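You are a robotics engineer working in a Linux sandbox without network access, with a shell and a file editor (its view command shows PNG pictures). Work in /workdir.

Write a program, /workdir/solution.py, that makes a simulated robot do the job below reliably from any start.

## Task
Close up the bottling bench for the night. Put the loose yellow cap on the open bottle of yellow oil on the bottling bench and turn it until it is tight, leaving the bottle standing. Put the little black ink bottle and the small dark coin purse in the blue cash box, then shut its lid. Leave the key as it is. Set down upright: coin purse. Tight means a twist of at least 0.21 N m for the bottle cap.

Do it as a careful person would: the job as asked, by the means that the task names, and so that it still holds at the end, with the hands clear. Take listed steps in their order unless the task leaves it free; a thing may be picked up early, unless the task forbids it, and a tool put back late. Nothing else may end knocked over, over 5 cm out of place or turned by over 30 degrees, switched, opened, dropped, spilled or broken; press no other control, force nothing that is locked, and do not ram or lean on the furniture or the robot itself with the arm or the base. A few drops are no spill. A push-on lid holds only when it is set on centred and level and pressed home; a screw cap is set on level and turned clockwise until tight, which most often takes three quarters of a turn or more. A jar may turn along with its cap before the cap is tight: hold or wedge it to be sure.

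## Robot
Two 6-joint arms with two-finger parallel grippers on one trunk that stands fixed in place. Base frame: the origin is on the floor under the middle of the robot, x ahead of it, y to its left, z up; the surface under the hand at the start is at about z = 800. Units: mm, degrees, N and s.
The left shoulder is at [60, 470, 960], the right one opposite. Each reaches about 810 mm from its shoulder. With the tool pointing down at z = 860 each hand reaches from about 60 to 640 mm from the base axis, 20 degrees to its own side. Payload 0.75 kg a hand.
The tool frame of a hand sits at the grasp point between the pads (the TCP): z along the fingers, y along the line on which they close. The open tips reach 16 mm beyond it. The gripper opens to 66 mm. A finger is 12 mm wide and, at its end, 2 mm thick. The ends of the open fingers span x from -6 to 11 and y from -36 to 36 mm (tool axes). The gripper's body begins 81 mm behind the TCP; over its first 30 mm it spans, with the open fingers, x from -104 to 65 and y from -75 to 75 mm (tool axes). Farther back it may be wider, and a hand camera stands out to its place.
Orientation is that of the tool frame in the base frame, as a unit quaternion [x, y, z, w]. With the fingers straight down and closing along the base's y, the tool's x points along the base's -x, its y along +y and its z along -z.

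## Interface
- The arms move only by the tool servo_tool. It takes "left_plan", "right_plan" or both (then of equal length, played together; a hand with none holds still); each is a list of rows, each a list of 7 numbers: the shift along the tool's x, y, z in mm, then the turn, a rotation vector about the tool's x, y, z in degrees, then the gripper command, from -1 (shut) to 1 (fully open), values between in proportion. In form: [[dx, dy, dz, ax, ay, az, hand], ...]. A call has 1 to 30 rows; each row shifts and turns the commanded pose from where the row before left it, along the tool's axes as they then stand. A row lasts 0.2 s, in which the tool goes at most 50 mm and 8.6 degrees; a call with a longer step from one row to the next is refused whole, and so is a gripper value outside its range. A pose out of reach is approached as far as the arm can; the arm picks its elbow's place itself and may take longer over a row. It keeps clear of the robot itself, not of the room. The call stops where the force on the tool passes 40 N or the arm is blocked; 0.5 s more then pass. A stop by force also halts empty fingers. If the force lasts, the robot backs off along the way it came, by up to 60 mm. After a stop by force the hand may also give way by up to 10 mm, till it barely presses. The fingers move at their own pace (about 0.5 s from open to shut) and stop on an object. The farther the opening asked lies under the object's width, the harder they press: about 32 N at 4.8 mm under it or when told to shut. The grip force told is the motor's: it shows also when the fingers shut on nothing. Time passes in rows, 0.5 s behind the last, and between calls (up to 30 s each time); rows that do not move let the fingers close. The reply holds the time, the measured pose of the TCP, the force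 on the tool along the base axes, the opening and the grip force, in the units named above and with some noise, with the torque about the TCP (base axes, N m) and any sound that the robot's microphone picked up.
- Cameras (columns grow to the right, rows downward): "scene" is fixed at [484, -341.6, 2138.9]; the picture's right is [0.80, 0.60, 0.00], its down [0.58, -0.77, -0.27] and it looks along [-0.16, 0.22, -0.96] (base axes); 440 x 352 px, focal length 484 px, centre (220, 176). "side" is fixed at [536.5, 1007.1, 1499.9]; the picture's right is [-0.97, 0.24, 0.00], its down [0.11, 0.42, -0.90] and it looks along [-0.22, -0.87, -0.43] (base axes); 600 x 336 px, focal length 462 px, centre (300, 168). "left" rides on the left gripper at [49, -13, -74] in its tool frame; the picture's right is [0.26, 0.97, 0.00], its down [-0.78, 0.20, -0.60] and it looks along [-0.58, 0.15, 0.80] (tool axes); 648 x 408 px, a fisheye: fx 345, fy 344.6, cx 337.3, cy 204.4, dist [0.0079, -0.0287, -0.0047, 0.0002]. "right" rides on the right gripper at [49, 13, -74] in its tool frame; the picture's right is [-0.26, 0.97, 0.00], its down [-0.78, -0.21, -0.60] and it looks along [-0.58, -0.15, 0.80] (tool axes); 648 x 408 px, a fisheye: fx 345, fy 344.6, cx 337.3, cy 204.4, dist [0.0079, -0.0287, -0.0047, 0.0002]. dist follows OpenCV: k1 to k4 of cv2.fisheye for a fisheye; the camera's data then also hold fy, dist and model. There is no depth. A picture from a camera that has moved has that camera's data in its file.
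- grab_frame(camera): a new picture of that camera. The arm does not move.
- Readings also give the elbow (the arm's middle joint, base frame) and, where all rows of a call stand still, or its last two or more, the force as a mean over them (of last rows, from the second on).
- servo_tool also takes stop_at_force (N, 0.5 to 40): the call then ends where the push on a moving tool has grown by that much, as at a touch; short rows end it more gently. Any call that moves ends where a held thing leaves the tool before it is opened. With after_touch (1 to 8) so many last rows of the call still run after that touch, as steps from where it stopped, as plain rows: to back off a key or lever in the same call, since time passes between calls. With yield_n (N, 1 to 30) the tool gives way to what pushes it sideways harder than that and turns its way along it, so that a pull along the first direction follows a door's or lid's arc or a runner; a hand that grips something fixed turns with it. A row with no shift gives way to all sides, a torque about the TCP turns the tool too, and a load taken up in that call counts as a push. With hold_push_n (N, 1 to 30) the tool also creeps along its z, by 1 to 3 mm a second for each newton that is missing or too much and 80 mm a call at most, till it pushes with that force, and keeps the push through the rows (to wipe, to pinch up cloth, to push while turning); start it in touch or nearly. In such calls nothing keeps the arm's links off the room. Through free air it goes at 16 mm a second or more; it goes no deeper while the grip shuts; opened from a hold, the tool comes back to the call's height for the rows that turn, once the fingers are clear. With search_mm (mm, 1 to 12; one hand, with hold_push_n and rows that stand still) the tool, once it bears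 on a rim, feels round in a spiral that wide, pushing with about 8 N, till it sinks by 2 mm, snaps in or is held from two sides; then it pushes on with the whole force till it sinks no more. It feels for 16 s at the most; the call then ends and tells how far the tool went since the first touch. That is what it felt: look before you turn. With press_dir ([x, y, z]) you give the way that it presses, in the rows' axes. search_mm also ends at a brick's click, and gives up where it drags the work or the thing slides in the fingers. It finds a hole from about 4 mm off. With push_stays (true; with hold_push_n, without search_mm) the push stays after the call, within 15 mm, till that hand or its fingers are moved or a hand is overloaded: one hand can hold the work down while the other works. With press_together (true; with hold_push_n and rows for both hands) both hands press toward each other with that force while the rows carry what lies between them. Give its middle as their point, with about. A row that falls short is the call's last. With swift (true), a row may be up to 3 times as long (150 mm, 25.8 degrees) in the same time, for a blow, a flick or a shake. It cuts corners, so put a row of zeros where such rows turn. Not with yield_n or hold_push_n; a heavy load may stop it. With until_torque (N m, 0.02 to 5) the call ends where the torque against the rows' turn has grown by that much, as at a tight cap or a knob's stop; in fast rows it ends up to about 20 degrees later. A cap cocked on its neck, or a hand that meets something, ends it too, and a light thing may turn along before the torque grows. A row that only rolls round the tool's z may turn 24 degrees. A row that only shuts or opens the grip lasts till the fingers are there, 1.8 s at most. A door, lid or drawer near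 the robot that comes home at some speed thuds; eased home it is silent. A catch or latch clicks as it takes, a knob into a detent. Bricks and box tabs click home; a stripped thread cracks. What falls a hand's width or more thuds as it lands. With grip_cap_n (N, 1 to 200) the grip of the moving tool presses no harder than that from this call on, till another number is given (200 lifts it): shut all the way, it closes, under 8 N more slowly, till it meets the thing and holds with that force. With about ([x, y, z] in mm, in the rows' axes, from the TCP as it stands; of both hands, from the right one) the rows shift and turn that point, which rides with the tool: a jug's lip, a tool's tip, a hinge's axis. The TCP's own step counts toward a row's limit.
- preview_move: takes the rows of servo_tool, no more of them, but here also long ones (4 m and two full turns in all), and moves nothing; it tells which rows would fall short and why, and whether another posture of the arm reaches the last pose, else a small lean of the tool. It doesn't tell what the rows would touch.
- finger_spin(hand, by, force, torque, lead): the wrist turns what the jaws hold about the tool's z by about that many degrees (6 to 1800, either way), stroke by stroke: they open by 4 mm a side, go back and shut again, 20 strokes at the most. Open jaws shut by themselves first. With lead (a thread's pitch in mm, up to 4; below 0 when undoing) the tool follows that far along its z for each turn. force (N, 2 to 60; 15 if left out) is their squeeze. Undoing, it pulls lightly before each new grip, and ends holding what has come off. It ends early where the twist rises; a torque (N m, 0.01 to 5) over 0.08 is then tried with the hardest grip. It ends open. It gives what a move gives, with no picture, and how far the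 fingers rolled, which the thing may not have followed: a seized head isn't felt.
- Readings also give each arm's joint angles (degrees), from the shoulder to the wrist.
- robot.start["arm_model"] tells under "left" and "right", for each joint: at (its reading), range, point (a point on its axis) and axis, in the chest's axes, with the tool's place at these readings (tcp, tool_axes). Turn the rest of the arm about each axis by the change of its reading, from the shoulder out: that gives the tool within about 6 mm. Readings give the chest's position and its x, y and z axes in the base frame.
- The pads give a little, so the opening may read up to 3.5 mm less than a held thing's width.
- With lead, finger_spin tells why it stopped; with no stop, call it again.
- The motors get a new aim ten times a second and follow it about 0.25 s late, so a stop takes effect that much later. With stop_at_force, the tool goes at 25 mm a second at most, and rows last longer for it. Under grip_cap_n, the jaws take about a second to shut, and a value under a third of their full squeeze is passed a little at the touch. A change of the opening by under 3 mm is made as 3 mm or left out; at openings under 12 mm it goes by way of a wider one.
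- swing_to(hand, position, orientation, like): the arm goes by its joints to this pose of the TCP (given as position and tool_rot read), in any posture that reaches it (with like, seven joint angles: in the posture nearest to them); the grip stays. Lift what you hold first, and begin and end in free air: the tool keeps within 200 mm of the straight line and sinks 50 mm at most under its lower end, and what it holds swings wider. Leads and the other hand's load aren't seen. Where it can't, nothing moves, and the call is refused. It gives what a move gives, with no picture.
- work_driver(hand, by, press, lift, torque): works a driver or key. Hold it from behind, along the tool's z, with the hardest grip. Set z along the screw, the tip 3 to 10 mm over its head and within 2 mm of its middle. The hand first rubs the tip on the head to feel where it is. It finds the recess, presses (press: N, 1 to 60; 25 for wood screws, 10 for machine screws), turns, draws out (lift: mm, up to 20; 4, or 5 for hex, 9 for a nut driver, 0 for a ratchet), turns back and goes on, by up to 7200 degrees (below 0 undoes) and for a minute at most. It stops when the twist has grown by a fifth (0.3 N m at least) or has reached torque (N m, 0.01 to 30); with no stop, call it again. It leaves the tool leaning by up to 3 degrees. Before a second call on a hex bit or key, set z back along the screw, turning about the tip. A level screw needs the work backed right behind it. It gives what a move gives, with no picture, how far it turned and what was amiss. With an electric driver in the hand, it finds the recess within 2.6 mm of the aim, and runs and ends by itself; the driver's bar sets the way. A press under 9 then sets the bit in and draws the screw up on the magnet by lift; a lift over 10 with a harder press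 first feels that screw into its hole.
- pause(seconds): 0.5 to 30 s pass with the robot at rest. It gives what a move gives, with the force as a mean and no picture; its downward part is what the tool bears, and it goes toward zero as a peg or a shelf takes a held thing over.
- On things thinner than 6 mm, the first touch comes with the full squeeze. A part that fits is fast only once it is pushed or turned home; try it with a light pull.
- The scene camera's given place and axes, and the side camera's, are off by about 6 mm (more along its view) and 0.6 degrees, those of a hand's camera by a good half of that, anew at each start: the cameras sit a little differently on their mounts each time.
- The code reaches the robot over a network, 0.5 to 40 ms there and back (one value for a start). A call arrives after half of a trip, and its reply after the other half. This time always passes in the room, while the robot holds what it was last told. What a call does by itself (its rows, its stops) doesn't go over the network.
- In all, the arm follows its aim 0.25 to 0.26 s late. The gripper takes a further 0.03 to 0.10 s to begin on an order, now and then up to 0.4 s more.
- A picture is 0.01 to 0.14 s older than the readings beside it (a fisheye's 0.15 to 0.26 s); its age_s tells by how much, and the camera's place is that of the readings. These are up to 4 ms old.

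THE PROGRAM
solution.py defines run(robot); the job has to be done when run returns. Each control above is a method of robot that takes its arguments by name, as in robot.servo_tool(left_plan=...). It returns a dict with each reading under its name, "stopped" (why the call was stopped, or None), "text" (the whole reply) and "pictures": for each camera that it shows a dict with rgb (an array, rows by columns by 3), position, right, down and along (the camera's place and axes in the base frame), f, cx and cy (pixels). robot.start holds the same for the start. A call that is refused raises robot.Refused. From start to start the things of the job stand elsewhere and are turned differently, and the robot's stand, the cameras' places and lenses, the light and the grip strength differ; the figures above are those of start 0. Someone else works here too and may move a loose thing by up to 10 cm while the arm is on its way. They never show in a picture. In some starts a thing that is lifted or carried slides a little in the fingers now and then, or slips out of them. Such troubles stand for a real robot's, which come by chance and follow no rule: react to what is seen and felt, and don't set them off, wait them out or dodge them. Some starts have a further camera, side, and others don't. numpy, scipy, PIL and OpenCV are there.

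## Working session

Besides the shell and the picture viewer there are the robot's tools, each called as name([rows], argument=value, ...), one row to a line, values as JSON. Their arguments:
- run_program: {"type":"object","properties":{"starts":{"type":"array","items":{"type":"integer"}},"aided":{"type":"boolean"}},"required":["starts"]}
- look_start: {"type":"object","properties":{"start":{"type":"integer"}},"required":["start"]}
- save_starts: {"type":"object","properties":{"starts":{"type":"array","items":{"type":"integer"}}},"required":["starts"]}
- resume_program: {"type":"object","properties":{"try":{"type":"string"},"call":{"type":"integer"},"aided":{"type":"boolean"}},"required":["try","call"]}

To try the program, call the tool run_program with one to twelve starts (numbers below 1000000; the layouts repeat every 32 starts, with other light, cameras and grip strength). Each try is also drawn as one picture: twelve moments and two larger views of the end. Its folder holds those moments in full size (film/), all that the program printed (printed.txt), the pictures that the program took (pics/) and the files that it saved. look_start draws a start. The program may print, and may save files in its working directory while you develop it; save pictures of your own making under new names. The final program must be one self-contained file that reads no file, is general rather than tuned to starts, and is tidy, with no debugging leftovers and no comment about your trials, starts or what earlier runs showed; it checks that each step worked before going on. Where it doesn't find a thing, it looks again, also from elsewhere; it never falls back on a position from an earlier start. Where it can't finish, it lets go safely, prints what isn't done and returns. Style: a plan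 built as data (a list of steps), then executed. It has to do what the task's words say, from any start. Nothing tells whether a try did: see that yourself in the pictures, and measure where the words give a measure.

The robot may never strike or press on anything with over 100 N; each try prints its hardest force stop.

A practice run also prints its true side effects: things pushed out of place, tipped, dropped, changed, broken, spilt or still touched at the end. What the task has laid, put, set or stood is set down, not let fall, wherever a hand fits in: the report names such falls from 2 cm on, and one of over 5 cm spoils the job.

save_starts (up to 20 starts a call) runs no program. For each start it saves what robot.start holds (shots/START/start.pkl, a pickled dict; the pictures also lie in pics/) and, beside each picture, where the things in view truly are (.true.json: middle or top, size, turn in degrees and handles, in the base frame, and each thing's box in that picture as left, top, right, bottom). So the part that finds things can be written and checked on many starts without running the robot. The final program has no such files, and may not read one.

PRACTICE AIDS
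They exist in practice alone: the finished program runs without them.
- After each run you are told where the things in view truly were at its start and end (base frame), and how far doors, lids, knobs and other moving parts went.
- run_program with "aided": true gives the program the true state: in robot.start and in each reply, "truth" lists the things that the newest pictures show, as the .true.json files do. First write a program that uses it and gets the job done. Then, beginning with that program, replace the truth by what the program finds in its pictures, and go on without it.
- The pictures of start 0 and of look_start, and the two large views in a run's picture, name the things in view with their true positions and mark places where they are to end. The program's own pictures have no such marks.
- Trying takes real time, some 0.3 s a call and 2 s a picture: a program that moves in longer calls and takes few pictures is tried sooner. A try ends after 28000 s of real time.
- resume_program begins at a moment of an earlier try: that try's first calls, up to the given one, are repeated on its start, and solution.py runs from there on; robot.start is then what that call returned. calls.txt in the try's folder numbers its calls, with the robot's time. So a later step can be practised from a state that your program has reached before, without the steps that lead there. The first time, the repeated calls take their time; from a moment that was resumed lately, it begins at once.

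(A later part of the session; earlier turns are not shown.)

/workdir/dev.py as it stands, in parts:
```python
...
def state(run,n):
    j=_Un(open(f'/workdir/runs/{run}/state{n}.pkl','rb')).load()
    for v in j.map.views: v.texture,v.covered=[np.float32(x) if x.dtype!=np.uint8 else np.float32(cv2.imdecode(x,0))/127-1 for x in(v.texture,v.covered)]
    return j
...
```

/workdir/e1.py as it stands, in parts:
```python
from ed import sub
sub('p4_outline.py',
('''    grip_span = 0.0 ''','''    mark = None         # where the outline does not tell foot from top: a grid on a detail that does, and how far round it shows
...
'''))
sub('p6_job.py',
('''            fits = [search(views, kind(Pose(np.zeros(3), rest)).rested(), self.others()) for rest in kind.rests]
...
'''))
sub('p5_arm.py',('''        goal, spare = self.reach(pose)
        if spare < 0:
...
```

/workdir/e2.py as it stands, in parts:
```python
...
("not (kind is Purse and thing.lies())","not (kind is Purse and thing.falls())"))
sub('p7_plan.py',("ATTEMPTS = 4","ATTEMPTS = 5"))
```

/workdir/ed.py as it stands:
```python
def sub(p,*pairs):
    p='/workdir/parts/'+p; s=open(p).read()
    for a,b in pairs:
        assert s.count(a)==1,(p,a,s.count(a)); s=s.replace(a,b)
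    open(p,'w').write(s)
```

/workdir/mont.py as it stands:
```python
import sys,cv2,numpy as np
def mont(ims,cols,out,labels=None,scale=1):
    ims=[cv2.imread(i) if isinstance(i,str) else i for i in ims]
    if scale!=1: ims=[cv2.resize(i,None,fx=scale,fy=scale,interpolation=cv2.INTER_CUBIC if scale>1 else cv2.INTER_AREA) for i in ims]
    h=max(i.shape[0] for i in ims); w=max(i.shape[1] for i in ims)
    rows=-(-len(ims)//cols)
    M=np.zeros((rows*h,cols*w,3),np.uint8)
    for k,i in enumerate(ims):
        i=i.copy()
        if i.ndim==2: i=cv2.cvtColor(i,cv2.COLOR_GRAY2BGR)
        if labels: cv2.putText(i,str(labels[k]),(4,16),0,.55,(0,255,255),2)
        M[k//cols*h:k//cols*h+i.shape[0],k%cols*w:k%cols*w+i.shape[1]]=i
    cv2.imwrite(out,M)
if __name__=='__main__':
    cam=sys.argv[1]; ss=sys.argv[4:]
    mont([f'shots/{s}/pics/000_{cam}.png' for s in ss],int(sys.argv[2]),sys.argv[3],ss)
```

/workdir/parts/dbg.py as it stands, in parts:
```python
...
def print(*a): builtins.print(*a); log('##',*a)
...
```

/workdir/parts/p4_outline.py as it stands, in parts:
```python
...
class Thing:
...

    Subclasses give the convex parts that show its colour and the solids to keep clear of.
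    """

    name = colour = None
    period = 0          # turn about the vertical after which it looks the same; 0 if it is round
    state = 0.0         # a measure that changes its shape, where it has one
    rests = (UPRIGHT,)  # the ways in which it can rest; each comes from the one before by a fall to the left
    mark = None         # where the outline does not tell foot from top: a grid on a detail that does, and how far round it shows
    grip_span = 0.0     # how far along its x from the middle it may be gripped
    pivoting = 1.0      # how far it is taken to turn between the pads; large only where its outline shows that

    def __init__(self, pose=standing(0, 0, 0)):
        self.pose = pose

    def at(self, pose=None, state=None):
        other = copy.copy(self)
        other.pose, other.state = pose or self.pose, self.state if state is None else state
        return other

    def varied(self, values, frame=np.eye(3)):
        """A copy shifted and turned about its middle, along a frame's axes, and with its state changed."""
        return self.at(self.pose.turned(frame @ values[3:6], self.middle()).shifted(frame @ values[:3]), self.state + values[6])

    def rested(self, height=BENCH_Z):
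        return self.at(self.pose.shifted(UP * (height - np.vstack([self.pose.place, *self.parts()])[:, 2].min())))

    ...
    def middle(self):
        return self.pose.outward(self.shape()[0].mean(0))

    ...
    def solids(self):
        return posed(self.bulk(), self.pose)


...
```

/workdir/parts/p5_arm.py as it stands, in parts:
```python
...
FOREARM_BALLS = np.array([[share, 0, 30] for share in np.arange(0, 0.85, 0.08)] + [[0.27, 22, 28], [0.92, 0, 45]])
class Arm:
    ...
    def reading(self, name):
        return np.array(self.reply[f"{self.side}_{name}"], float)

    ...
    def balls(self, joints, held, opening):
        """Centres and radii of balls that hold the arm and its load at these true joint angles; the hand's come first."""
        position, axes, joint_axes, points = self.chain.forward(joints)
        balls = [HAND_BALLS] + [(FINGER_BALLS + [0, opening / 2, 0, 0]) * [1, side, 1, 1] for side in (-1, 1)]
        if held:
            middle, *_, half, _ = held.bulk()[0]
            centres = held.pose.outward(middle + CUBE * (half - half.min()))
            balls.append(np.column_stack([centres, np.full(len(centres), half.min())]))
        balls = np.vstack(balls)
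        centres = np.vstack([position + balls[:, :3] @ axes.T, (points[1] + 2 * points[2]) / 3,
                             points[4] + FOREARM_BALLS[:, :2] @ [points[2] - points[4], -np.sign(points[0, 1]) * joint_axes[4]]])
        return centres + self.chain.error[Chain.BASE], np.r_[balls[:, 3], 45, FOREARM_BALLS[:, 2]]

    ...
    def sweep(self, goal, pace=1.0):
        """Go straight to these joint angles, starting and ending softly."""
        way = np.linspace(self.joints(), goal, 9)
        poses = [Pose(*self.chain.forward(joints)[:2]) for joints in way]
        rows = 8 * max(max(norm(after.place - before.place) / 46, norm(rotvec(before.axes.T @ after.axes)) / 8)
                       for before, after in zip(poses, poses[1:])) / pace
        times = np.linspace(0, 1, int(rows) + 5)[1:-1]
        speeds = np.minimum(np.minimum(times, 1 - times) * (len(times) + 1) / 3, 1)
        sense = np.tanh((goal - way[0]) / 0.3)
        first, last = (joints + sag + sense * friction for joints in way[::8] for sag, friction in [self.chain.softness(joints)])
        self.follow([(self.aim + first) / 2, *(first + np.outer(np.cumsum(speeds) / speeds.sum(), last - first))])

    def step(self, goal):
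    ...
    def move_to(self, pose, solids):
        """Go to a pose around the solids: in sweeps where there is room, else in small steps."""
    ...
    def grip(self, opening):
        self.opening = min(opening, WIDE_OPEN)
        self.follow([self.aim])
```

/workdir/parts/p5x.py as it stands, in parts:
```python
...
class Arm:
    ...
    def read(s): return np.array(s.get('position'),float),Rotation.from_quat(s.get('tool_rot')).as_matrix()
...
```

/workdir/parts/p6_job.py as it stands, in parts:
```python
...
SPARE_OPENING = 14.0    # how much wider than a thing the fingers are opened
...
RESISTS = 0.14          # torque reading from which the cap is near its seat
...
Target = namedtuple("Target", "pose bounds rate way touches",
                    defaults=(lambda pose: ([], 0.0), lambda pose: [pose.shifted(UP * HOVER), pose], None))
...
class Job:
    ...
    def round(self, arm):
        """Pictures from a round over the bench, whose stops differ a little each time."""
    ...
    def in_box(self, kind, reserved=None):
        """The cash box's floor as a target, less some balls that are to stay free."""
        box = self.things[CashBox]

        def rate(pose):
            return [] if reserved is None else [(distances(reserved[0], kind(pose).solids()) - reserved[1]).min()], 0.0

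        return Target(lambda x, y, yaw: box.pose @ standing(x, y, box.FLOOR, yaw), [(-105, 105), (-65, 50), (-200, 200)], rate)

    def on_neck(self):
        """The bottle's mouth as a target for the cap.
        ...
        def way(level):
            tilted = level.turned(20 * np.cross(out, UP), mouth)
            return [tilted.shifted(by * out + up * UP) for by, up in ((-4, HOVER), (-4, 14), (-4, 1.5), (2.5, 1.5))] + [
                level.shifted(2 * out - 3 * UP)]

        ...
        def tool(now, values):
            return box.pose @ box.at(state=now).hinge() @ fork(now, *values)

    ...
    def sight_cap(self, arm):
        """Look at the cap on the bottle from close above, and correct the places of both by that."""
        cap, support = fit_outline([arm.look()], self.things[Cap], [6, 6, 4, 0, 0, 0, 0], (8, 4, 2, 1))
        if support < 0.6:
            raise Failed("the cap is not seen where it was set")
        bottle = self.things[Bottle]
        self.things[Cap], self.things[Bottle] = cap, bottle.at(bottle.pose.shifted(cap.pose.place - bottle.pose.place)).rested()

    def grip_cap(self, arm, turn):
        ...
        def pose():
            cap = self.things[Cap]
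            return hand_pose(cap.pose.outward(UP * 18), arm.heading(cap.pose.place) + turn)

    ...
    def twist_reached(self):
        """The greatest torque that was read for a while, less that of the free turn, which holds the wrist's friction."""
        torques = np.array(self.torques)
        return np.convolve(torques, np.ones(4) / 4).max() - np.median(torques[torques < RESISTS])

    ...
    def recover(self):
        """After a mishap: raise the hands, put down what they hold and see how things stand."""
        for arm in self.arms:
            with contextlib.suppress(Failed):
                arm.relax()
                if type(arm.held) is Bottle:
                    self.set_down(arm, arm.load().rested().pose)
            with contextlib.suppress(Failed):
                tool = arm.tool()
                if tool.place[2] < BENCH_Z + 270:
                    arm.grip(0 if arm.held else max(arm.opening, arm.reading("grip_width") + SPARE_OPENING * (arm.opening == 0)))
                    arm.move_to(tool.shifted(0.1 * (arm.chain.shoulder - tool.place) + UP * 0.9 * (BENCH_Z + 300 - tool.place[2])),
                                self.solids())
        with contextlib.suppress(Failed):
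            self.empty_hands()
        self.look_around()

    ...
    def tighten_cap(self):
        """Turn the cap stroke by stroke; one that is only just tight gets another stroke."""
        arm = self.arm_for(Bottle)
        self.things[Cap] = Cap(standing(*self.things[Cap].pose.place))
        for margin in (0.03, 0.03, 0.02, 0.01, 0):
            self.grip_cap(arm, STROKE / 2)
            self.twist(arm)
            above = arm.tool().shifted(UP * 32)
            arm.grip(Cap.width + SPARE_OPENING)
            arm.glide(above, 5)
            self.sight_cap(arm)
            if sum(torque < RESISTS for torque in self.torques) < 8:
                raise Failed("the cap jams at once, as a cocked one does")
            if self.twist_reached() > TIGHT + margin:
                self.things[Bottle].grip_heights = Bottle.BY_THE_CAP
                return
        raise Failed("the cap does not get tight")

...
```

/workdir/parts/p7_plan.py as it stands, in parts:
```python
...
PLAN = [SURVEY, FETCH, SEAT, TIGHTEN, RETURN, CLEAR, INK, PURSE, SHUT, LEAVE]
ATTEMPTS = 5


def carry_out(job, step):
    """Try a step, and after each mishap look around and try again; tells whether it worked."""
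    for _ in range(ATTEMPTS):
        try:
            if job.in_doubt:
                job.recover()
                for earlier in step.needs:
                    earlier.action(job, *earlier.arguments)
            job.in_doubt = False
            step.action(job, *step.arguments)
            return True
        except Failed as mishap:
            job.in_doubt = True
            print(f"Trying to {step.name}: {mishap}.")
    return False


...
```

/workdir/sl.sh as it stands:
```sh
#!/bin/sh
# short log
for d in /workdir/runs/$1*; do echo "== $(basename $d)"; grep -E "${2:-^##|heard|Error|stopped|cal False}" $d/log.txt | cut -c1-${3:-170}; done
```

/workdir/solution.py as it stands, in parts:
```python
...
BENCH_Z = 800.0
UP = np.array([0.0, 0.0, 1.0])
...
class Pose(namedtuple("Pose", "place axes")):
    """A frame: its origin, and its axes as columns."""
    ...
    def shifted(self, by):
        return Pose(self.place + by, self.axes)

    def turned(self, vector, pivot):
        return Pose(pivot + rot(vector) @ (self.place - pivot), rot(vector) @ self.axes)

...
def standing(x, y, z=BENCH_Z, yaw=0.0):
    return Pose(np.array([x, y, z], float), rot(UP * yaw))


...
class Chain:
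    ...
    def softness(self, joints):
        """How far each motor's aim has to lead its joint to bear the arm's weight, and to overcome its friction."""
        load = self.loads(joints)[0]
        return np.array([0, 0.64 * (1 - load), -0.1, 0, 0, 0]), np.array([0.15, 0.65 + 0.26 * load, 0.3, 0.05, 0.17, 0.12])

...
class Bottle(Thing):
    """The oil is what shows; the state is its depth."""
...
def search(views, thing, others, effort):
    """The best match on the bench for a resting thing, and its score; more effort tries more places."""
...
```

run_program(starts=[150,151,155,156,157])

```text
start 150: the program ran to its end; ended at 667 s after 451 calls; force stops 0; side effects: none; picture: runs/047_start150/film.png
truly, at the start (base frame, mm): oil bottle middle [487.0, -299.0, 912.0], turned -88.0 degrees; coin purse middle [451.0, 293.0, 832.0], turned 8.0 degrees; cash box top [356.0, 18.0, 804.0], turned 46.0 degrees; ink bottle middle [450.0, 230.0, 824.0], turned -90.0 degrees; cash box lid middle [294.0, 78.0, 945.0], turned to 76.0 degrees (shut 0.0, open 105.0); cash box middle [356.0, 18.0, 829.0], turned 46.0 degrees; bottle cap middle [370.0, -300.0, 807.0], turned -90.0 degrees; cash box key middle [423.0, -41.0, 830.0], turned to 90.0 degrees (shut 0.0, open 90.0); lid middle [450.0, 230.0, 845.0], turned -90.0 degrees; clear key middle [542.0, 66.0, 817.0], slid to -0.0 (shut 0.0, open 2.0); 0 key middle [542.0, 42.0, 817.0], slid to -0.0 (shut 0.0, open 2.0); equals key middle [542.0, 18.0, 817.0], slid to -0.0 (shut 0.0, open 2.0); kitchen scale tare button middle [551.0, 162.0, 819.0], slid to -0.0 (shut 0.0, open 2.0); plus key middle [542.0, -6.0, 817.0], slid to -0.0 (shut 0.0, open 2.0); 1 key middle [565.0, 66.0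, 817.0], slid to -0.0 (shut 0.0, open 2.0); index card middle [570.0, -130.0, 800.0], turned -81.0 degrees
truly, at the end (base frame, mm): oil bottle middle [485.0, -295.0, 912.0], turned -98.0 degrees; coin purse middle [389.0, 66.0, 836.0], turned 69.0 degrees; cash box top [354.0, 18.0, 804.0], turned 45.0 degrees; ink bottle middle [295.0, -14.0, 828.0], turned 64.0 degrees; cash box lid middle [355.0, 17.0, 877.0], turned to -0.0 degrees (shut 0.0, open 105.0); bottle cap middle [485.0, -295.0, 1020.0], turned 149.0 degrees; bottle cap middle [590.0, 420.0, 1020.0], turned 30.0 degrees; empty bottle middle [590.0, 420.0, 912.0], turned 30.0 degrees
truly, parts that move: cash box lid turns from 0 (shut) to 105 (open) degrees: 76 at the start, -0 to 105 on the way, -0 at the end; cash box key turns from 0 (shut) to 90 (open) degrees: 90 at the start, 90 to 90 on the way, 90 at the end; clear key slides from 0 (shut) to 2 (open) mm: -0 at the start, -0 to -0 on the way, -0 at the end; 0 key slides from 0 (shut) to 2 (open) mm: -0 at the start, -0 to -0 on the way, -0 at the end; equals key slides from 0 (shut) to 2 (open) mm: -0 at the start, -0 to -0 on the way, -0 at the end; kitchen scale tare button slides from 0 (shut) to 2 (open) mm: -0 at the start, -0 to -0 on the way, -0 at the end; plus key slides from 0 (shut) to 2 (open) mm: -0 at the start, -0 to -0 on the way, -0 at the end; 1 key slides from 0 (shut) to 2 (open) mm: -0 at the start, -0 to -0 on the way, -0 at the end
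The bench is closed up.

start 151: the program ran to its end; ended at 612 s after 423 calls; force stops 1, the hardest at 40 N; side effects: none; picture: runs/047_start151/film.png
truly, at the start (base frame, mm): oil bottle middle [492.0, -294.0, 912.0], turned -26.0 degrees; coin purse middle [325.0, 342.0, 832.0], turned 177.0 degrees; cash box top [395.0, 34.0, 804.0], turned -124.0 degrees; ink bottle middle [500.0, 280.0, 824.0], turned -90.0 degrees; cash box lid middle [467.0, -15.0, 945.0], turned to 76.0 degrees (shut 0.0, open 105.0); cash box key middle [319.0, 80.0, 830.0], turned to 90.0 degrees (shut 0.0, open 90.0); cash box middle [395.0, 34.0, 829.0], turned -124.0 degrees; bottle cap middle [420.0, -250.0, 807.0], turned -90.0 degrees; lid middle [500.0, 280.0, 845.0], turned -90.0 degrees
truly, at the end (base frame, mm): oil bottle middle [491.0, -296.0, 912.0], turned -57.0 degrees; coin purse middle [355.0, 8.0, 836.0], turned -34.0 degrees; cash box top [395.0, 34.0, 804.0], turned -124.0 degrees; ink bottle middle [400.0, 81.0, 828.0], turned -44.0 degrees; cash box lid middle [394.0, 34.0, 877.0], turned to -0.0 degrees (shut 0.0, open 105.0); bottle cap middle [491.0, -296.0, 1020.0], turned -130.0 degrees; bottle cap middle [640.0, 470.0, 1020.0], turned 30.0 degrees
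truly, parts that move: cash box lid turns from 0 (shut) to 105 (open) degrees: 76 at the start, -0 to 76 on the way, -0 at the end; cash box key turns from 0 (shut) to 90 (open) degrees: 90 at the start, 90 to 90 on the way, 90 at the end; ink pad lid turns from 0 (shut) to 150 (open) degrees: -0 at the start, -0 to -0 on the way, -0 at the end; kitchen scale tare button slides from 0 (shut) to 2 (open) mm: -0 at the start, -0 to -0 on the way, -0 at the end; clear key slides from 0 (shut) to 2 (open) mm: -0 at the start, -0 to -0 on the way, -0 at the end; 0 key slides from 0 (shut) to 2 (open) mm: -0 at the start, -0 to -0 on the way, -0 at the end; 1 key slides from 0 (shut) to 2 (open) mm: -0 at the start, -0 to -0 on the way, -0 at the end; equals key slides from 0 (shut) to 2 (open) mm: -0 at the start, -0 to -0 on the way, -0 at the end
The bench is closed up.

start 155: the program ran to its end; ended at 758 s after 546 calls; force stops 0; side effects: none; picture: runs/047_start155/film.png
truly, at the start (base frame, mm): oil bottle middle [528.0, -232.0, 912.0], turned 88.0 degrees; coin purse middle [361.0, 220.0, 832.0], turned 113.0 degrees; cash box top [413.0, 48.0, 804.0], turned -166.0 degrees; ink bottle middle [500.0, 230.0, 824.0], turned -90.0 degrees; cash box lid middle [434.0, -36.0, 945.0], turned to 76.0 degrees (shut 0.0, open 105.0); cash box key middle [387.0, 133.0, 830.0], turned to 90.0 degrees (shut 0.0, open 90.0); cash box middle [413.0, 48.0, 829.0], turned -166.0 degrees; lid middle [500.0, 230.0, 845.0], turned -90.0 degrees
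truly, at the end (base frame, mm): oil bottle middle [529.0, -233.0, 912.0], turned 62.0 degrees; coin purse middle [457.0, 80.0, 836.0], turned 107.0 degrees; cash box top [413.0, 48.0, 804.0], turned -166.0 degrees; ink bottle middle [370.0, 58.0, 828.0], turned -36.0 degrees; cash box lid middle [413.0, 50.0, 877.0], turned to -0.0 degrees (shut 0.0, open 105.0); bottle cap middle [529.0, -233.0, 1020.0], turned 137.0 degrees; bottle cap middle [640.0, 420.0, 1020.0], turned 30.0 degrees
truly, parts that move: cash box lid turns from 0 (shut) to 105 (open) degrees: 76 at the start, -0 to 76 on the way, -0 at the end; cash box key turns from 0 (shut) to 90 (open) degrees: 90 at the start, 90 to 90 on the way, 90 at the end; ink pad lid turns from 0 (shut) to 150 (open) degrees: -0 at the start, -0 to -0 on the way, -0 at the end; plus key slides from 0 (shut) to 2 (open) mm: -0 at the start, -0 to -0 on the way, -0 at the end; minus key slides from 0 (shut) to 2 (open) mm: -0 at the start, -0 to -0 on the way, -0 at the end; kitchen scale tare button slides from 0 (shut) to 2 (open) mm: -0 at the start, -0 to -0 on the way, -0 at the end; clear key slides from 0 (shut) to 2 (open) mm: -0 at the start, -0 to -0 on the way, -0 at the end; 1 key slides from 0 (shut) to 2 (open) mm: -0 at the start, -0 to -0 on the way, -0 at the end
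The bench is closed up.

start 156: the program ran to its end; ended at 740 s after 531 calls; force stops 0; side effects: none; picture: runs/047_start156/film.png
truly, at the start (base frame, mm): oil bottle middle [507.0, -162.0, 912.0], turned 61.0 degrees; coin purse middle [386.0, 227.0, 832.0], turned -166.0 degrees; cash box top [405.0, 45.0, 804.0], turned -84.0 degrees; ink bottle middle [500.0, 280.0, 824.0], turned -90.0 degrees; cash box lid middle [491.0, 54.0, 945.0], turned to 76.0 degrees (shut 0.0, open 105.0); cash box key middle [317.0, 32.0, 830.0], turned to 90.0 degrees (shut 0.0, open 90.0); cash box middle [405.0, 45.0, 829.0], turned -84.0 degrees; bottle cap middle [420.0, -250.0, 807.0], turned -90.0 degrees; lid middle [500.0, 280.0, 845.0], turned -90.0 degrees
truly, at the end (base frame, mm): oil bottle middle [507.0, -162.0, 912.0], turned 49.0 degrees; coin purse middle [374.0, 104.0, 836.0], turned 169.0 degrees; cash box top [405.0, 45.0, 804.0], turned -84.0 degrees; ink bottle middle [385.0, 8.0, 828.0], turned 71.0 degrees; cash box lid middle [404.0, 45.0, 877.0], turned to -0.0 degrees (shut 0.0, open 105.0); bottle cap middle [507.0, -162.0, 1020.0], turned 176.0 degrees
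truly, parts that move: cash box lid turns from 0 (shut) to 105 (open) degrees: 76 at the start, -0 to 76 on the way, -0 at the end; cash box key turns from 0 (shut) to 90 (open) degrees: 90 at the start, 90 to 90 on the way, 90 at the end; ink pad lid turns from 0 (shut) to 150 (open) degrees: -0 at the start, -0 to -0 on the way, -0 at the end; kitchen scale tare button slides from 0 (shut) to 2 (open) mm: -0 at the start, -0 to -0 on the way, -0 at the end; clear key slides from 0 (shut) to 2 (open) mm: -0 at the start, -0 to -0 on the way, -0 at the end; 0 key slides from 0 (shut) to 2 (open) mm: -0 at the start, -0 to -0 on the way, -0 at the end; 1 key slides from 0 (shut) to 2 (open) mm: -0 at the start, -0 to -0 on the way, -0 at the end; equals key slides from 0 (shut) to 2 (open) mm: -0 at the start, -0 to -0 on the way, -0 at the end
The bench is closed up.

start 157: the program ran to its end; ended at 832 s after 594 calls; force stops 1, the hardest at 40 N; side effects: none; picture: runs/047_start157/film.png
truly, at the start (base frame, mm): oil bottle middle [551.0, -181.0, 912.0], turned -29.0 degrees; coin purse middle [337.0, 252.0, 832.0], turned 141.0 degrees; cash box top [446.0, 14.0, 804.0], turned -98.0 degrees; ink bottle middle [500.0, 280.0, 824.0], turned -90.0 degrees; cash box lid middle [532.0, 1.0, 945.0], turned to 76.0 degrees (shut 0.0, open 105.0); cash box key middle [358.0, 23.0, 830.0], turned to 90.0 degrees (shut 0.0, open 90.0); cash box middle [446.0, 14.0, 829.0], turned -98.0 degrees; lid middle [500.0, 280.0, 845.0], turned -90.0 degrees; left bay door middle [409.0, -1002.0, 910.0], turned to 168.0 degrees (shut 0.0, open 172.0)
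truly, at the end (base frame, mm): oil bottle middle [549.0, -182.0, 912.0], turned -32.0 degrees; coin purse middle [432.0, 64.0, 836.0], turned -4.0 degrees; cash box top [446.0, 14.0, 804.0], turned -98.0 degrees; ink bottle middle [441.0, -24.0, 828.0], turned 55.0 degrees; cash box lid middle [445.0, 14.0, 877.0], turned to -0.0 degrees (shut 0.0, open 105.0); bottle cap middle [640.0, 470.0, 1020.0], turned 30.0 degrees
truly, parts that move: cash box lid turns from 0 (shut) to 105 (open) degrees: 76 at the start, -0 to 76 on the way, -0 at the end; cash box key turns from 0 (shut) to 90 (open) degrees: 90 at the start, 90 to 90 on the way, 90 at the end; left bay door turns from 0 (shut) to 172 (open) degrees: 168 at the start, 168 to 168 on the way, 168 at the end; ink pad lid turns from 0 (shut) to 150 (open) degrees: -0 at the start, -0 to -0 on the way, -0 at the end; kitchen scale tare button slides from 0 (shut) to 2 (open) mm: -0 at the start, -0 to -0 on the way, -0 at the end; clear key slides from 0 (shut) to 2 (open) mm: -0 at the start, -0 to -0 on the way, -0 at the end; 0 key slides from 0 (shut) to 2 (open) mm: -0 at the start, -0 to -0 on the way, -0 at the end; 1 key slides from 0 (shut) to 2 (open) mm: -0 at the start, -0 to -0 on the way, -0 at the end
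The bench is closed up.
```

```bash
cd /workdir && cp -r parts old/parts_047 && ./sl.sh 047 '^##|Error|stopped|cal False' 220; grep -E "sight_cap" runs/047_start157/log.txt | cut -c1-150; cat > t52.py <<'EOF'
from dev import *
for r in sorted(glob.glob('runs/04[47]_*')):
    n=max(int(os.path.basename(p)[5:-4]) for p in glob.glob(r+'/state*.pkl')); j=state(os.path.basename(r),n); T=np.array(j.torques)
    print(r[5:],'twist',round(j.twist_reached(),3),'free',np.median(T[T<RESISTS]),'last',T[-8:])
EOF
python3 t52.py
```

```text
== 047_start150
## The bench is closed up.
== 047_start151
202 r tighten_cap/twist [ 489.5 -296.5 1028.3] lag [0 0 0] J6 -46 F [10  4  9] Tz -0.05 w 29.4  stopped in row 3 (right hand): the force on the tool passed its limit at 40 N (the readings are from after the stop); the co
## The bench is closed up.
== 047_start155
## The bench is closed up.
== 047_start156
## The bench is closed up.
== 047_start157
281 r tighten_cap/twist [ 507.5 -296.2 1029.5] lag [0 0 0] J6 -73 F [12  5  9] Tz -0.04 w 29.5  stopped in row 3 (right hand): the force on the tool passed its limit at 40 N (the readings are from after the stop); the co
## The bench is closed up.
  fit 31 grip_cap/sight_cap bottle cap [ 506.8 -295.3 1015.3] d [-1.5  0.3 -0.4] yaw 0 tilt 0.0 state 0.0 sup 0.98
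  fit 32 grip_cap/sight_cap bottle cap [ 506.8 -295.3 1015. ] d [-0.1  0.  -0.3] yaw 0 tilt 0.0 state 0.0 sup 0.98
  fit 33 tighten_cap/sight_cap bottle cap [ 507.6 -295.9 1012. ] d [ 0.9 -0.7 -3.1] yaw 0 tilt 0.0 state 0.0 sup 0.96
  fit 34 grip_cap/sight_cap bottle cap [ 507.4 -295.5 1012.6] d [-0.2  0.5  0.6] yaw 0 tilt 0.0 state 0.0 sup 1.0
  fit 35 grip_cap/sight_cap bottle cap [ 507.4 -295.5 1012.5] d [ 0.1 -0.  -0.1] yaw 0 tilt 0.0 state 0.0 sup 0.98
  fit 36 tighten_cap/sight_cap bottle cap [ 507.5 -296.3 1012.2] d [ 0.1 -0.8 -0.3] yaw 0 tilt 0.0 state 0.0 sup 1.0
044_start149 twist 0.272 free 0.06 last [0.03 0.12 0.24 0.21 0.31 0.33 0.35 0.34]
044_start158 twist 0.252 free 0.07 last [0.26 0.31 0.32 0.32 0.32 0.32 0.33 0.29]
044_start160 twist 0.235 free 0.06 last [0.31 0.24 0.31 0.24 0.29 0.29 0.21 0.26]
044_start166 twist 0.25 free 0.08 last [0.27 0.31 0.31 0.29 0.35 0.33 0.35 0.28]
044_start176 twist 0.275 free 0.07 last [0.38 0.31 0.   0.11 0.3  0.3  0.43 0.35]
047_start150 twist 0.27 free 0.07500000000000001 last [0.04 0.23 0.3  0.25 0.33 0.36 0.34 0.35]
047_start151 twist 0.242 free 0.08 last [0.18 0.34 0.29 0.32 0.32 0.31 0.33 0.33]
047_start155 twist 0.258 free 0.05 last [0.22 0.2  0.2  0.25 0.28 0.27 0.33 0.35]
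047_start156 twist 0.262 free 0.07 last [0.1  0.17 0.25 0.23 0.28 0.33 0.35 0.37]
047_start157 twist 0.268 free 0.05 last [0.08 0.24 0.28 0.3  0.31 0.28 0.33 0.35]
```

View /workdir/runs/047_start157/film.png

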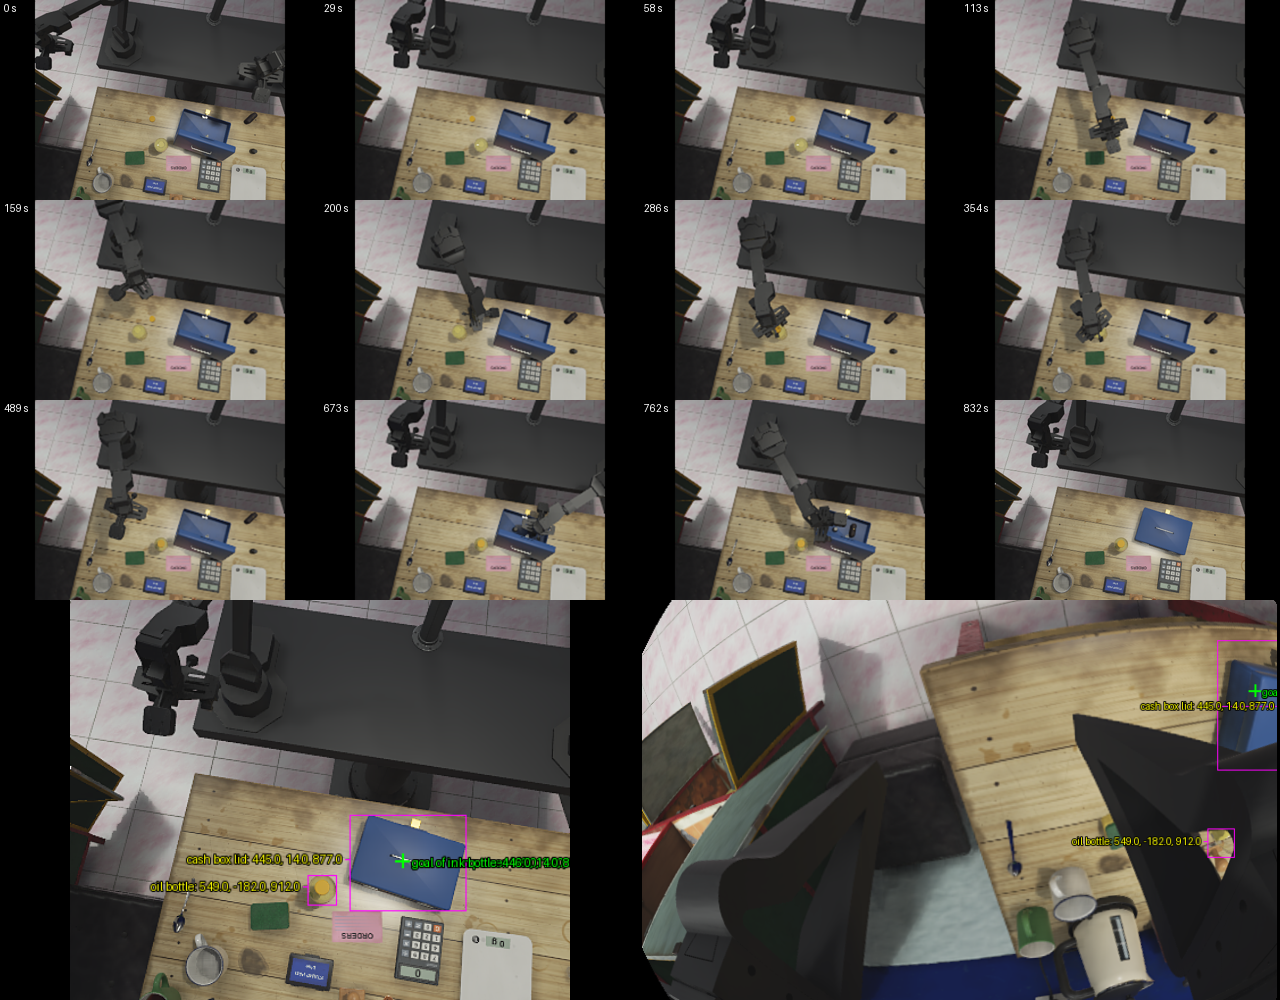

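```bash
cd /workdir && python3 - <<'EOF'
from ed import sub
sub('p6_job.py',('''                self.things[Bottle].grip_heights = Bottle.BY_THE_CAP
''','''                print(f"The cap is tight, at {self.twist_reached():.2f} N m.")
                self.things[Bottle].grip_heights = Bottle.BY_THE_CAP
'''))
sub('p7_plan.py',('''ATTEMPTS = 5
''','''ATTEMPTS = 5
MISHAPS = (Failed, ValueError, cv2.error)   # a fit that breaks down on odd pictures counts as a mishap too
'''),("except Failed as mishap:","except MISHAPS as mishap:"))
EOF
cat parts/p[0-9]_*.py > solution.py; python3 - <<'EOF'
import re,ast,collections
s=open('/workdir/solution.py').read().rstrip('\n')+'\n'; open('/workdir/solution.py','w').write(s)
t=ast.parse(s); L=s.split('\n'); print(len(L),'max line',max(map(len,L)),'over 125:',sum(len(l)>125 for l in L))
names=[n.name for n in ast.walk(t) if isinstance(n,(ast.FunctionDef,ast.ClassDef))]+[n.id for n in ast.walk(t) if isinstance(n,ast.Name) and isinstance(n.ctx,ast.Store) and n.id.isupper()]
print('once only:',[n for n in set(names) if len(re.findall(r'\b'+n+r'\b',s))<2 and not n.startswith('__')])
for f in ast.walk(t):
    if isinstance(f,ast.FunctionDef):
        st={n.id for n in ast.walk(f) if isinstance(n,ast.Name) and isinstance(n.ctx,ast.Store)}|{a.arg for a in f.args.args}
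        ld={n.id for n in ast.walk(f) if isinstance(n,ast.Name) and isinstance(n.ctx,ast.Load)}
        u=st-ld-{'_','self'}
        if u: print('unused',f.name,u)
print([ (i+1,l.strip()[:90]) for i,l in enumerate(L) if re.search(r'open\(|truth|pickle|TODO|trial |start \d|debug|layout',l)])
print([i+1 for i in range(len(L)-3) if L[i]==L[i+1]==L[i+2]==''])
print([(i+1,len(l)) for i,l in enumerate(L) if len(l)>125])
EOF
```

```text
1816 max line 131 over 125: 8
once only: []
[(107, '"""One arm\'s kinematics, and the errors that part its readings from the truth."""'), (1051, 'def is_open(edge):'), (1055, 'firsts = [k for k in range(2, len(nodes)) if is_open((0, k))]'), (1056, 'lasts = [k for k in range(2, len(nodes)) if is_open((k, 1))]')]
[]
[(578, 129), (592, 128), (1005, 129), (1109, 129), (1367, 127), (1587, 128), (1641, 129), (1642, 131)]
```

```bash
cd /workdir && python3 - <<'EOF'
from ed import sub
sub('p4_outline.py',
("    mark = None         # where the outline does not tell foot from top: a grid on a detail that does, and how far round it shows",
 "    mark = None         # a grid on a detail that tells foot from top if the outline does not, and how far round it shows"),
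('''        return self.at(self.pose.turned(frame @ values[3:6], self.middle()).shifted(frame @ values[:3]), self.state + values[6])
''','''        pose = self.pose.turned(frame @ values[3:6], self.middle()).shifted(frame @ values[:3])
        return self.at(pose, self.state + values[6])
'''))
sub('p5_arm.py',
('''        centres = np.vstack([position + balls[:, :3] @ axes.T, (points[1] + 2 * points[2]) / 3,
                             points[4] + FOREARM_BALLS[:, :2] @ [points[2] - points[4], -np.sign(points[0, 1]) * joint_axes[4]]])
''','''        forearm = points[4] + FOREARM_BALLS[:, :2] @ [points[2] - points[4], -np.sign(points[0, 1]) * joint_axes[4]]
        centres = np.vstack([position + balls[:, :3] @ axes.T, (points[1] + 2 * points[2]) / 3, forearm])
'''),
('''        first, last = (joints + sag + sense * friction for joints in way[::8] for sag, friction in [self.chain.softness(joints)])
''','''        first, last = (joints + sag + sense * friction
                       for joints in way[::8] for sag, friction in [self.chain.softness(joints)])
'''))
sub('p6_job.py',
('''        return Target(lambda x, y, yaw: box.pose @ standing(x, y, box.FLOOR, yaw), [(-105, 105), (-65, 50), (-200, 200)], rate)
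''','''        return Target(lambda x, y, yaw: box.pose @ standing(x, y, box.FLOOR, yaw),
                      [(-105, 105), (-65, 50), (-200, 200)], rate)
'''),
('''        self.things[Cap], self.things[Bottle] = cap, bottle.at(bottle.pose.shifted(cap.pose.place - bottle.pose.place)).rested()
''','''        self.things[Cap], self.things[Bottle] = cap, bottle.at(Pose(cap.pose.place, bottle.pose.axes)).rested()
'''),
('''                tool = arm.tool()
                if tool.place[2] < BENCH_Z + 270:
                    arm.grip(0 if arm.held else max(arm.opening, arm.reading("grip_width") + SPARE_OPENING * (arm.opening == 0)))
                    arm.move_to(tool.shifted(0.1 * (arm.chain.shoulder - tool.place) + UP * 0.9 * (BENCH_Z + 300 - tool.place[2])),
                                self.solids())
''','''                tool = arm.tool()
                rise = BENCH_Z + 300 - tool.place[2]
                if rise > 30:
                    if not arm.held:
                        arm.grip(arm.opening or arm.reading("grip_width") + SPARE_OPENING)
                    arm.move_to(tool.shifted(0.1 * (arm.chain.shoulder - tool.place) + UP * 0.9 * rise), self.solids())
'''))
EOF
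cat > final.sh <<'EOF'
#!/bin/sh
cd /workdir; cat parts/p[0-9]_*.py | python3 -c "import sys;open('solution.py','w').write(sys.stdin.read().rstrip('\n')+'\n')"; python3 -c "import solution;print(len(solution.PLAN))"; rm -rf __pycache__; md5sum solution.py
EOF
chmod +x final.sh; ./final.sh; tail -48 solution.py
```

```text
10
4f6c09731d59eb657b959600573f9f24  solution.py
            pose = pose.shifted(UP * (BENCH_Z + 60 - tip))
            arm.glide(pose, 3)
            arm.glide(pose.shifted(-36 * towards(bearing(pose.axes[:, 2]))), 3)
            arm.glide(arm.tool().shifted(UP * HOVER))
        self.check_lid(0)
# ---------------------------------------------------------------- the plan

# A step needs the results of some earlier ones; those do nothing while their result still holds.
Step = namedtuple("Step", "name action arguments needs", defaults=((), ()))
SURVEY = Step("find the things", Job.survey)
FETCH = Step("bring the bottle in reach", Job.fetch_bottle)
SEAT = Step("set the cap on", Job.seat_cap, needs=[FETCH])
TIGHTEN = Step("tighten the cap", Job.tighten_cap, needs=[SEAT])
RETURN = Step("put the bottle back", Job.return_bottle)
CLEAR = Step("clear the way into the box", Job.open_lid)
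INK = Step("stow the ink", Job.stow, (Ink, Purse))
PURSE = Step("stow the purse", Job.stow, (Purse,))
SHUT = Step("shut the lid", Job.shut_lid, needs=[INK, PURSE])
LEAVE = Step("draw the hands back", Job.empty_hands)
PLAN = [SURVEY, FETCH, SEAT, TIGHTEN, RETURN, CLEAR, INK, PURSE, SHUT, LEAVE]
ATTEMPTS = 5
MISHAPS = (Failed, ValueError, cv2.error)   # a fit that breaks down on odd pictures counts as a mishap too


def carry_out(job, step):
    """Try a step, and after each mishap look around and try again; tells whether it worked."""
    for _ in range(ATTEMPTS):
        try:
            if job.in_doubt:
                job.recover()
                for earlier in step.needs:
                    earlier.action(job, *earlier.arguments)
            job.in_doubt = False
            step.action(job, *step.arguments)
            return True
        except MISHAPS as mishap:
            job.in_doubt = True
            print(f"Trying to {step.name}: {mishap}.")
    return False


def run(robot):
    job, undone = Job(robot), []
    for step in PLAN:
        if any(earlier in undone for earlier in step.needs) or not carry_out(job, step):
            undone.append(step)
            carry_out(job, LEAVE)
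    print("Not done: " + "; ".join(step.name for step in undone) + "." if undone else "The bench is closed up.")
```

run_program(starts=[1002,2005,3020,4007,5026])

```text
start 1002: the program ran to its end; ended at 680 s after 470 calls; force stops 0; side effects: none; picture: runs/048_start1002/film.png
truly, at the start (base frame, mm): oil bottle middle [492.0, -329.0, 912.0], turned 77.0 degrees; coin purse middle [351.0, 323.0, 832.0], turned -96.0 degrees; cash box top [401.0, -12.0, 804.0], turned -127.0 degrees; ink bottle middle [500.0, 230.0, 824.0], turned -90.0 degrees; cash box lid middle [470.0, -65.0, 945.0], turned to 76.0 degrees (shut 0.0, open 105.0); cash box key middle [328.0, 38.0, 830.0], turned to 90.0 degrees (shut 0.0, open 90.0); cash box middle [401.0, -12.0, 829.0], turned -127.0 degrees; lid middle [500.0, 230.0, 845.0], turned -90.0 degrees; bottle cap middle [420.0, -300.0, 807.0], turned -90.0 degrees
truly, at the end (base frame, mm): oil bottle middle [487.0, -337.0, 912.0], turned 18.0 degrees; coin purse middle [414.0, 36.0, 836.0], turned 149.0 degrees; cash box top [401.0, -12.0, 804.0], turned -127.0 degrees; ink bottle middle [364.0, -33.0, 828.0], turned 148.0 degrees; cash box lid middle [400.0, -11.0, 877.0], turned to -0.0 degrees (shut 0.0, open 105.0); bottle cap middle [487.0, -337.0, 1020.0], turned -26.0 degrees; bottle cap middle [640.0, 420.0, 1020.0], turned 30.0 degrees
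truly, parts that move: cash box lid turns from 0 (shut) to 105 (open) degrees: 76 at the start, -0 to 76 on the way, -0 at the end; cash box key turns from 0 (shut) to 90 (open) degrees: 90 at the start, 90 to 90 on the way, 90 at the end; ink pad lid turns from 0 (shut) to 150 (open) degrees: -0 at the start, -0 to -0 on the way, -0 at the end; clear key slides from 0 (shut) to 2 (open) mm: -0 at the start, -0 to -0 on the way, -0 at the end; 1 key slides from 0 (shut) to 2 (open) mm: -0 at the start, -0 to -0 on the way, -0 at the end; 4 key slides from 0 (shut) to 2 (open) mm: -0 at the start, -0 to -0 on the way, -0 at the end; 0 key slides from 0 (shut) to 2 (open) mm: -0 at the start, -0 to -0 on the way, -0 at the end; kitchen scale tare button slides from 0 (shut) to 2 (open) mm: -0 at the start, -0 to -0 on the way, -0 at the end
The cap is tight, at 0.24 N m.
The bench is closed up.

start 2005: the program ran to its end; ended at 674 s after 458 calls; force stops 1, the hardest at 40 N; side effects: none; picture: runs/048_start2005/film.png
truly, at the start (base frame, mm): oil bottle middle [501.0, -360.0, 912.0], turned 106.0 degrees; coin purse middle [412.0, 262.0, 832.0], turned -41.0 degrees; cash box top [381.0, -35.0, 804.0], turned 81.0 degrees; ink bottle middle [500.0, 230.0, 824.0], turned -90.0 degrees; cash box lid middle [296.0, -21.0, 945.0], turned to 76.0 degrees (shut 0.0, open 105.0); cash box middle [381.0, -35.0, 829.0], turned 81.0 degrees; cash box key middle [469.0, -45.0, 830.0], turned to 90.0 degrees (shut 0.0, open 90.0); lid middle [500.0, 230.0, 845.0], turned -90.0 degrees; clear key middle [592.0, 66.0, 817.0], slid to -0.0 (shut 0.0, open 2.0); 0 key middle [592.0, 42.0, 817.0], slid to -0.0 (shut 0.0, open 2.0); equals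 key middle [592.0, 18.0, 817.0], slid to -0.0 (shut 0.0, open 2.0); plus key middle [592.0, -6.0, 817.0], slid to -0.0 (shut 0.0, open 2.0)
truly, at the end (base frame, mm): oil bottle middle [499.0, -360.0, 912.0], turned 88.0 degrees; coin purse middle [367.0, 3.0, 836.0], turned -34.0 degrees; cash box top [381.0, -35.0, 804.0], turned 81.0 degrees; ink bottle middle [439.0, 9.0, 828.0], turned 33.0 degrees; cash box lid middle [382.0, -35.0, 877.0], turned to -0.0 degrees (shut 0.0, open 105.0); bottle cap middle [499.0, -360.0, 1020.0], turned 152.0 degrees; bottle cap middle [640.0, 420.0, 1020.0], turned 30.0 degrees
truly, parts that move: cash box lid turns from 0 (shut) to 105 (open) degrees: 76 at the start, -0 to 105 on the way, -0 at the end; cash box key turns from 0 (shut) to 90 (open) degrees: 90 at the start, 90 to 90 on the way, 90 at the end; clear key slides from 0 (shut) to 2 (open) mm: -0 at the start, -0 to -0 on the way, -0 at the end; 0 key slides from 0 (shut) to 2 (open) mm: -0 at the start, -0 to -0 on the way, -0 at the end; equals key slides from 0 (shut) to 2 (open) mm: -0 at the start, -0 to -0 on the way, -0 at the end; plus key slides from 0 (shut) to 2 (open) mm: -0 at the start, -0 to -0 on the way, -0 at the end; 1 key slides from 0 (shut) to 2 (open) mm: -0 at the start, -0 to -0 on the way, -0 at the end; 2 key slides from 0 (shut) to 2 (open) mm: -0 at the start, -0 to -0 on the way, -0 at the end
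The cap is tight, at 0.26 N m.
The bench is closed up.

start 3020: the program ran to its end; ended at 689 s after 461 calls; force stops 1, the hardest at 40 N; side effects: none; picture: runs/048_start3020/film.png
truly, at the start (base frame, mm): oil bottle middle [457.0, -222.0, 912.0], turned 32.0 degrees; coin purse middle [381.0, 195.0, 832.0], turned 63.0 degrees; cash box top [421.0, -17.0, 804.0], turned 85.0 degrees; ink bottle middle [500.0, 180.0, 824.0], turned -90.0 degrees; cash box lid middle [335.0, -9.0, 945.0], turned to 76.0 degrees (shut 0.0, open 105.0); cash box middle [421.0, -17.0, 829.0], turned 85.0 degrees; lid middle [500.0, 180.0, 845.0], turned -90.0 degrees; bottle cap middle [420.0, -350.0, 807.0], turned -90.0 degrees; cash box key middle [510.0, -21.0, 830.0], turned to 90.0 degrees (shut 0.0, open 90.0)
truly, at the end (base frame, mm): oil bottle middle [453.0, -227.0, 912.0], turned 7.0 degrees; coin purse middle [425.0, 38.0, 836.0], turned 108.0 degrees; cash box top [421.0, -17.0, 804.0], turned 85.0 degrees; ink bottle middle [420.0, -32.0, 828.0], turned -64.0 degrees; cash box lid middle [422.0, -17.0, 877.0], turned to -0.0 degrees (shut 0.0, open 105.0); bottle cap middle [453.0, -227.0, 1020.0], turned 123.0 degrees; bottle cap middle [640.0, 370.0, 1020.0], turned 30.0 degrees
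truly, parts that move: cash box lid turns from 0 (shut) to 105 (open) degrees: 76 at the start, -0 to 105 on the way, -0 at the end; cash box key turns from 0 (shut) to 90 (open) degrees: 90 at the start, 90 to 90 on the way, 90 at the end; ink pad lid turns from 0 (shut) to 150 (open) degrees: -0 at the start, -0 to -0 on the way, -0 at the end; plus key slides from 0 (shut) to 2 (open) mm: -0 at the start, -0 to -0 on the way, -0 at the end; minus key slides from 0 (shut) to 2 (open) mm: -0 at the start, -0 to -0 on the way, -0 at the end; equals key slides from 0 (shut) to 2 (open) mm: -0 at the start, -0 to -0 on the way, -0 at the end; kitchen scale tare button slides from 0 (shut) to 2 (open) mm: -0 at the start, -0 to -0 on the way, -0 at the end; clear key slides from 0 (shut) to 2 (open) mm: -0 at the start, -0 to -0 on the way, -0 at the end
The cap is tight, at 0.26 N m.
The bench is closed up.

start 4007: the program ran to its end; ended at 688 s after 476 calls; force stops 0; side effects: none; picture: runs/048_start4007/film.png
truly, at the start (base frame, mm): oil bottle middle [499.0, -218.0, 912.0], turned 98.0 degrees; coin purse middle [367.0, 262.0, 832.0], turned -45.0 degrees; cash box top [412.0, -23.0, 804.0], turned 78.0 degrees; ink bottle middle [500.0, 230.0, 824.0], turned -90.0 degrees; cash box lid middle [327.0, -5.0, 945.0], turned to 76.0 degrees (shut 0.0, open 105.0); cash box middle [412.0, -23.0, 829.0], turned 78.0 degrees; cash box key middle [500.0, -37.0, 830.0], turned to 90.0 degrees (shut 0.0, open 90.0); lid middle [500.0, 230.0, 845.0], turned -90.0 degrees; clear key middle [592.0, 66.0, 817.0], slid to -0.0 (shut 0.0, open 2.0); 0 key middle [592.0, 42.0, 817.0], slid to -0.0 (shut 0.0, open 2.0); equals key middle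 [592.0, 18.0, 817.0], slid to -0.0 (shut 0.0, open 2.0)
truly, at the end (base frame, mm): oil bottle middle [468.0, -216.0, 912.0], turned 93.0 degrees; coin purse middle [430.0, 0.0, 836.0], turned 61.0 degrees; cash box top [412.0, -23.0, 804.0], turned 78.0 degrees; ink bottle middle [469.0, 57.0, 828.0], turned 108.0 degrees; cash box lid middle [413.0, -23.0, 877.0], turned to -0.0 degrees (shut 0.0, open 105.0); bottle cap middle [468.0, -216.0, 1020.0], turned -91.0 degrees; bottle cap middle [640.0, 420.0, 1020.0], turned 30.0 degrees
truly, parts that move: cash box lid turns from 0 (shut) to 105 (open) degrees: 76 at the start, -0 to 76 on the way, -0 at the end; cash box key turns from 0 (shut) to 90 (open) degrees: 90 at the start, 90 to 90 on the way, 90 at the end; clear key slides from 0 (shut) to 2 (open) mm: -0 at the start, -0 to -0 on the way, -0 at the end; 0 key slides from 0 (shut) to 2 (open) mm: -0 at the start, -0 to -0 on the way, -0 at the end; equals key slides from 0 (shut) to 2 (open) mm: -0 at the start, -0 to -0 on the way, -0 at the end; ink pad lid turns from 0 (shut) to 150 (open) degrees: -0 at the start, -0 to -0 on the way, -0 at the end; plus key slides from 0 (shut) to 2 (open) mm: -0 at the start, -0 to -0 on the way, -0 at the end; kitchen scale tare button slides from 0 (shut) to 2 (open) mm: -0 at the start, -0 to -0 on the way, -0 at the end
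The cap is tight, at 0.26 N m.
The bench is closed up.

start 5026: the program ran to its end; ended at 749 s after 514 calls; force stops 0; side effects: none; picture: runs/048_start5026/film.png
truly, at the start (base frame, mm): oil bottle middle [287.0, -323.0, 912.0], turned -159.0 degrees; coin purse middle [400.0, 275.0, 832.0], turned -99.0 degrees; cash box top [371.0, -20.0, 804.0], turned -80.0 degrees; ink bottle middle [450.0, 180.0, 824.0], turned -90.0 degrees; cash box lid middle [456.0, -5.0, 945.0], turned to 76.0 degrees (shut 0.0, open 105.0); cash box key middle [285.0, -40.0, 830.0], turned to 90.0 degrees (shut 0.0, open 90.0); cash box middle [371.0, -20.0, 829.0], turned -80.0 degrees; lid middle [450.0, 180.0, 845.0], turned -90.0 degrees; bottle cap middle [370.0, -350.0, 807.0], turned -90.0 degrees; clear key middle [542.0, 16.0, 817.0], slid to -0.0 (shut 0.0, open 2.0); kitchen scale tare button middle [551.0, 112.0, 819.0], slid to -0.0 (shut 0.0, open 2.0); 0 key middle [541.0, -8.0, 817.0], slid to -0.0 (shut 0.0, open 2.0); equals key middle [541.0, -32.0, 817.0], slid to -0.0 (shut 0.0, open 2.0); 1 key middle [565.0, 16.0, 817.0], slid to -0.0 (shut 0.0, open 2.0); plus key middle [541.0, -56.0, 817.0], slid to -0.0 (shut 0.0, open 2.0); 2 key middle [565.0, -8.0, 817.0], slid to -0.0 (shut 0.0, open 2.0)
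truly, at the end (base frame, mm): oil bottle middle [284.0, -326.0, 912.0], turned 175.0 degrees; coin purse middle [342.0, 26.0, 836.0], turned 6.0 degrees; cash box top [371.0, -20.0, 804.0], turned -80.0 degrees; ink bottle middle [377.0, -53.0, 828.0], turned 40.0 degrees; cash box lid middle [370.0, -20.0, 877.0], turned to -0.0 degrees (shut 0.0, open 105.0); bottle cap middle [284.0, -326.0, 1020.0], turned 135.0 degrees; bottle cap middle [590.0, 370.0, 1020.0], turned 30.0 degrees; empty bottle middle [590.0, 370.0, 912.0], turned 30.0 degrees
truly, parts that move: cash box lid turns from 0 (shut) to 105 (open) degrees: 76 at the start, -0 to 76 on the way, -0 at the end; cash box key turns from 0 (shut) to 90 (open) degrees: 90 at the start, 90 to 90 on the way, 90 at the end; clear key slides from 0 (shut) to 2 (open) mm: -0 at the start, -0 to -0 on the way, -0 at the end; kitchen scale tare button slides from 0 (shut) to 2 (open) mm: -0 at the start, -0 to -0 on the way, -0 at the end; 0 key slides from 0 (shut) to 2 (open) mm: -0 at the start, -0 to -0 on the way, -0 at the end; equals key slides from 0 (shut) to 2 (open) mm: -0 at the start, -0 to -0 on the way, -0 at the end; 1 key slides from 0 (shut) to 2 (open) mm: -0 at the start, -0 to -0 on the way, -0 at the end; plus key slides from 0 (shut) to 2 (open) mm: -0 at the start, -0 to -0 on the way, -0 at the end
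The cap is tight, at 0.25 N m.
Trying to stow the purse: the left arm has no clear way.
The bench is closed up.
```

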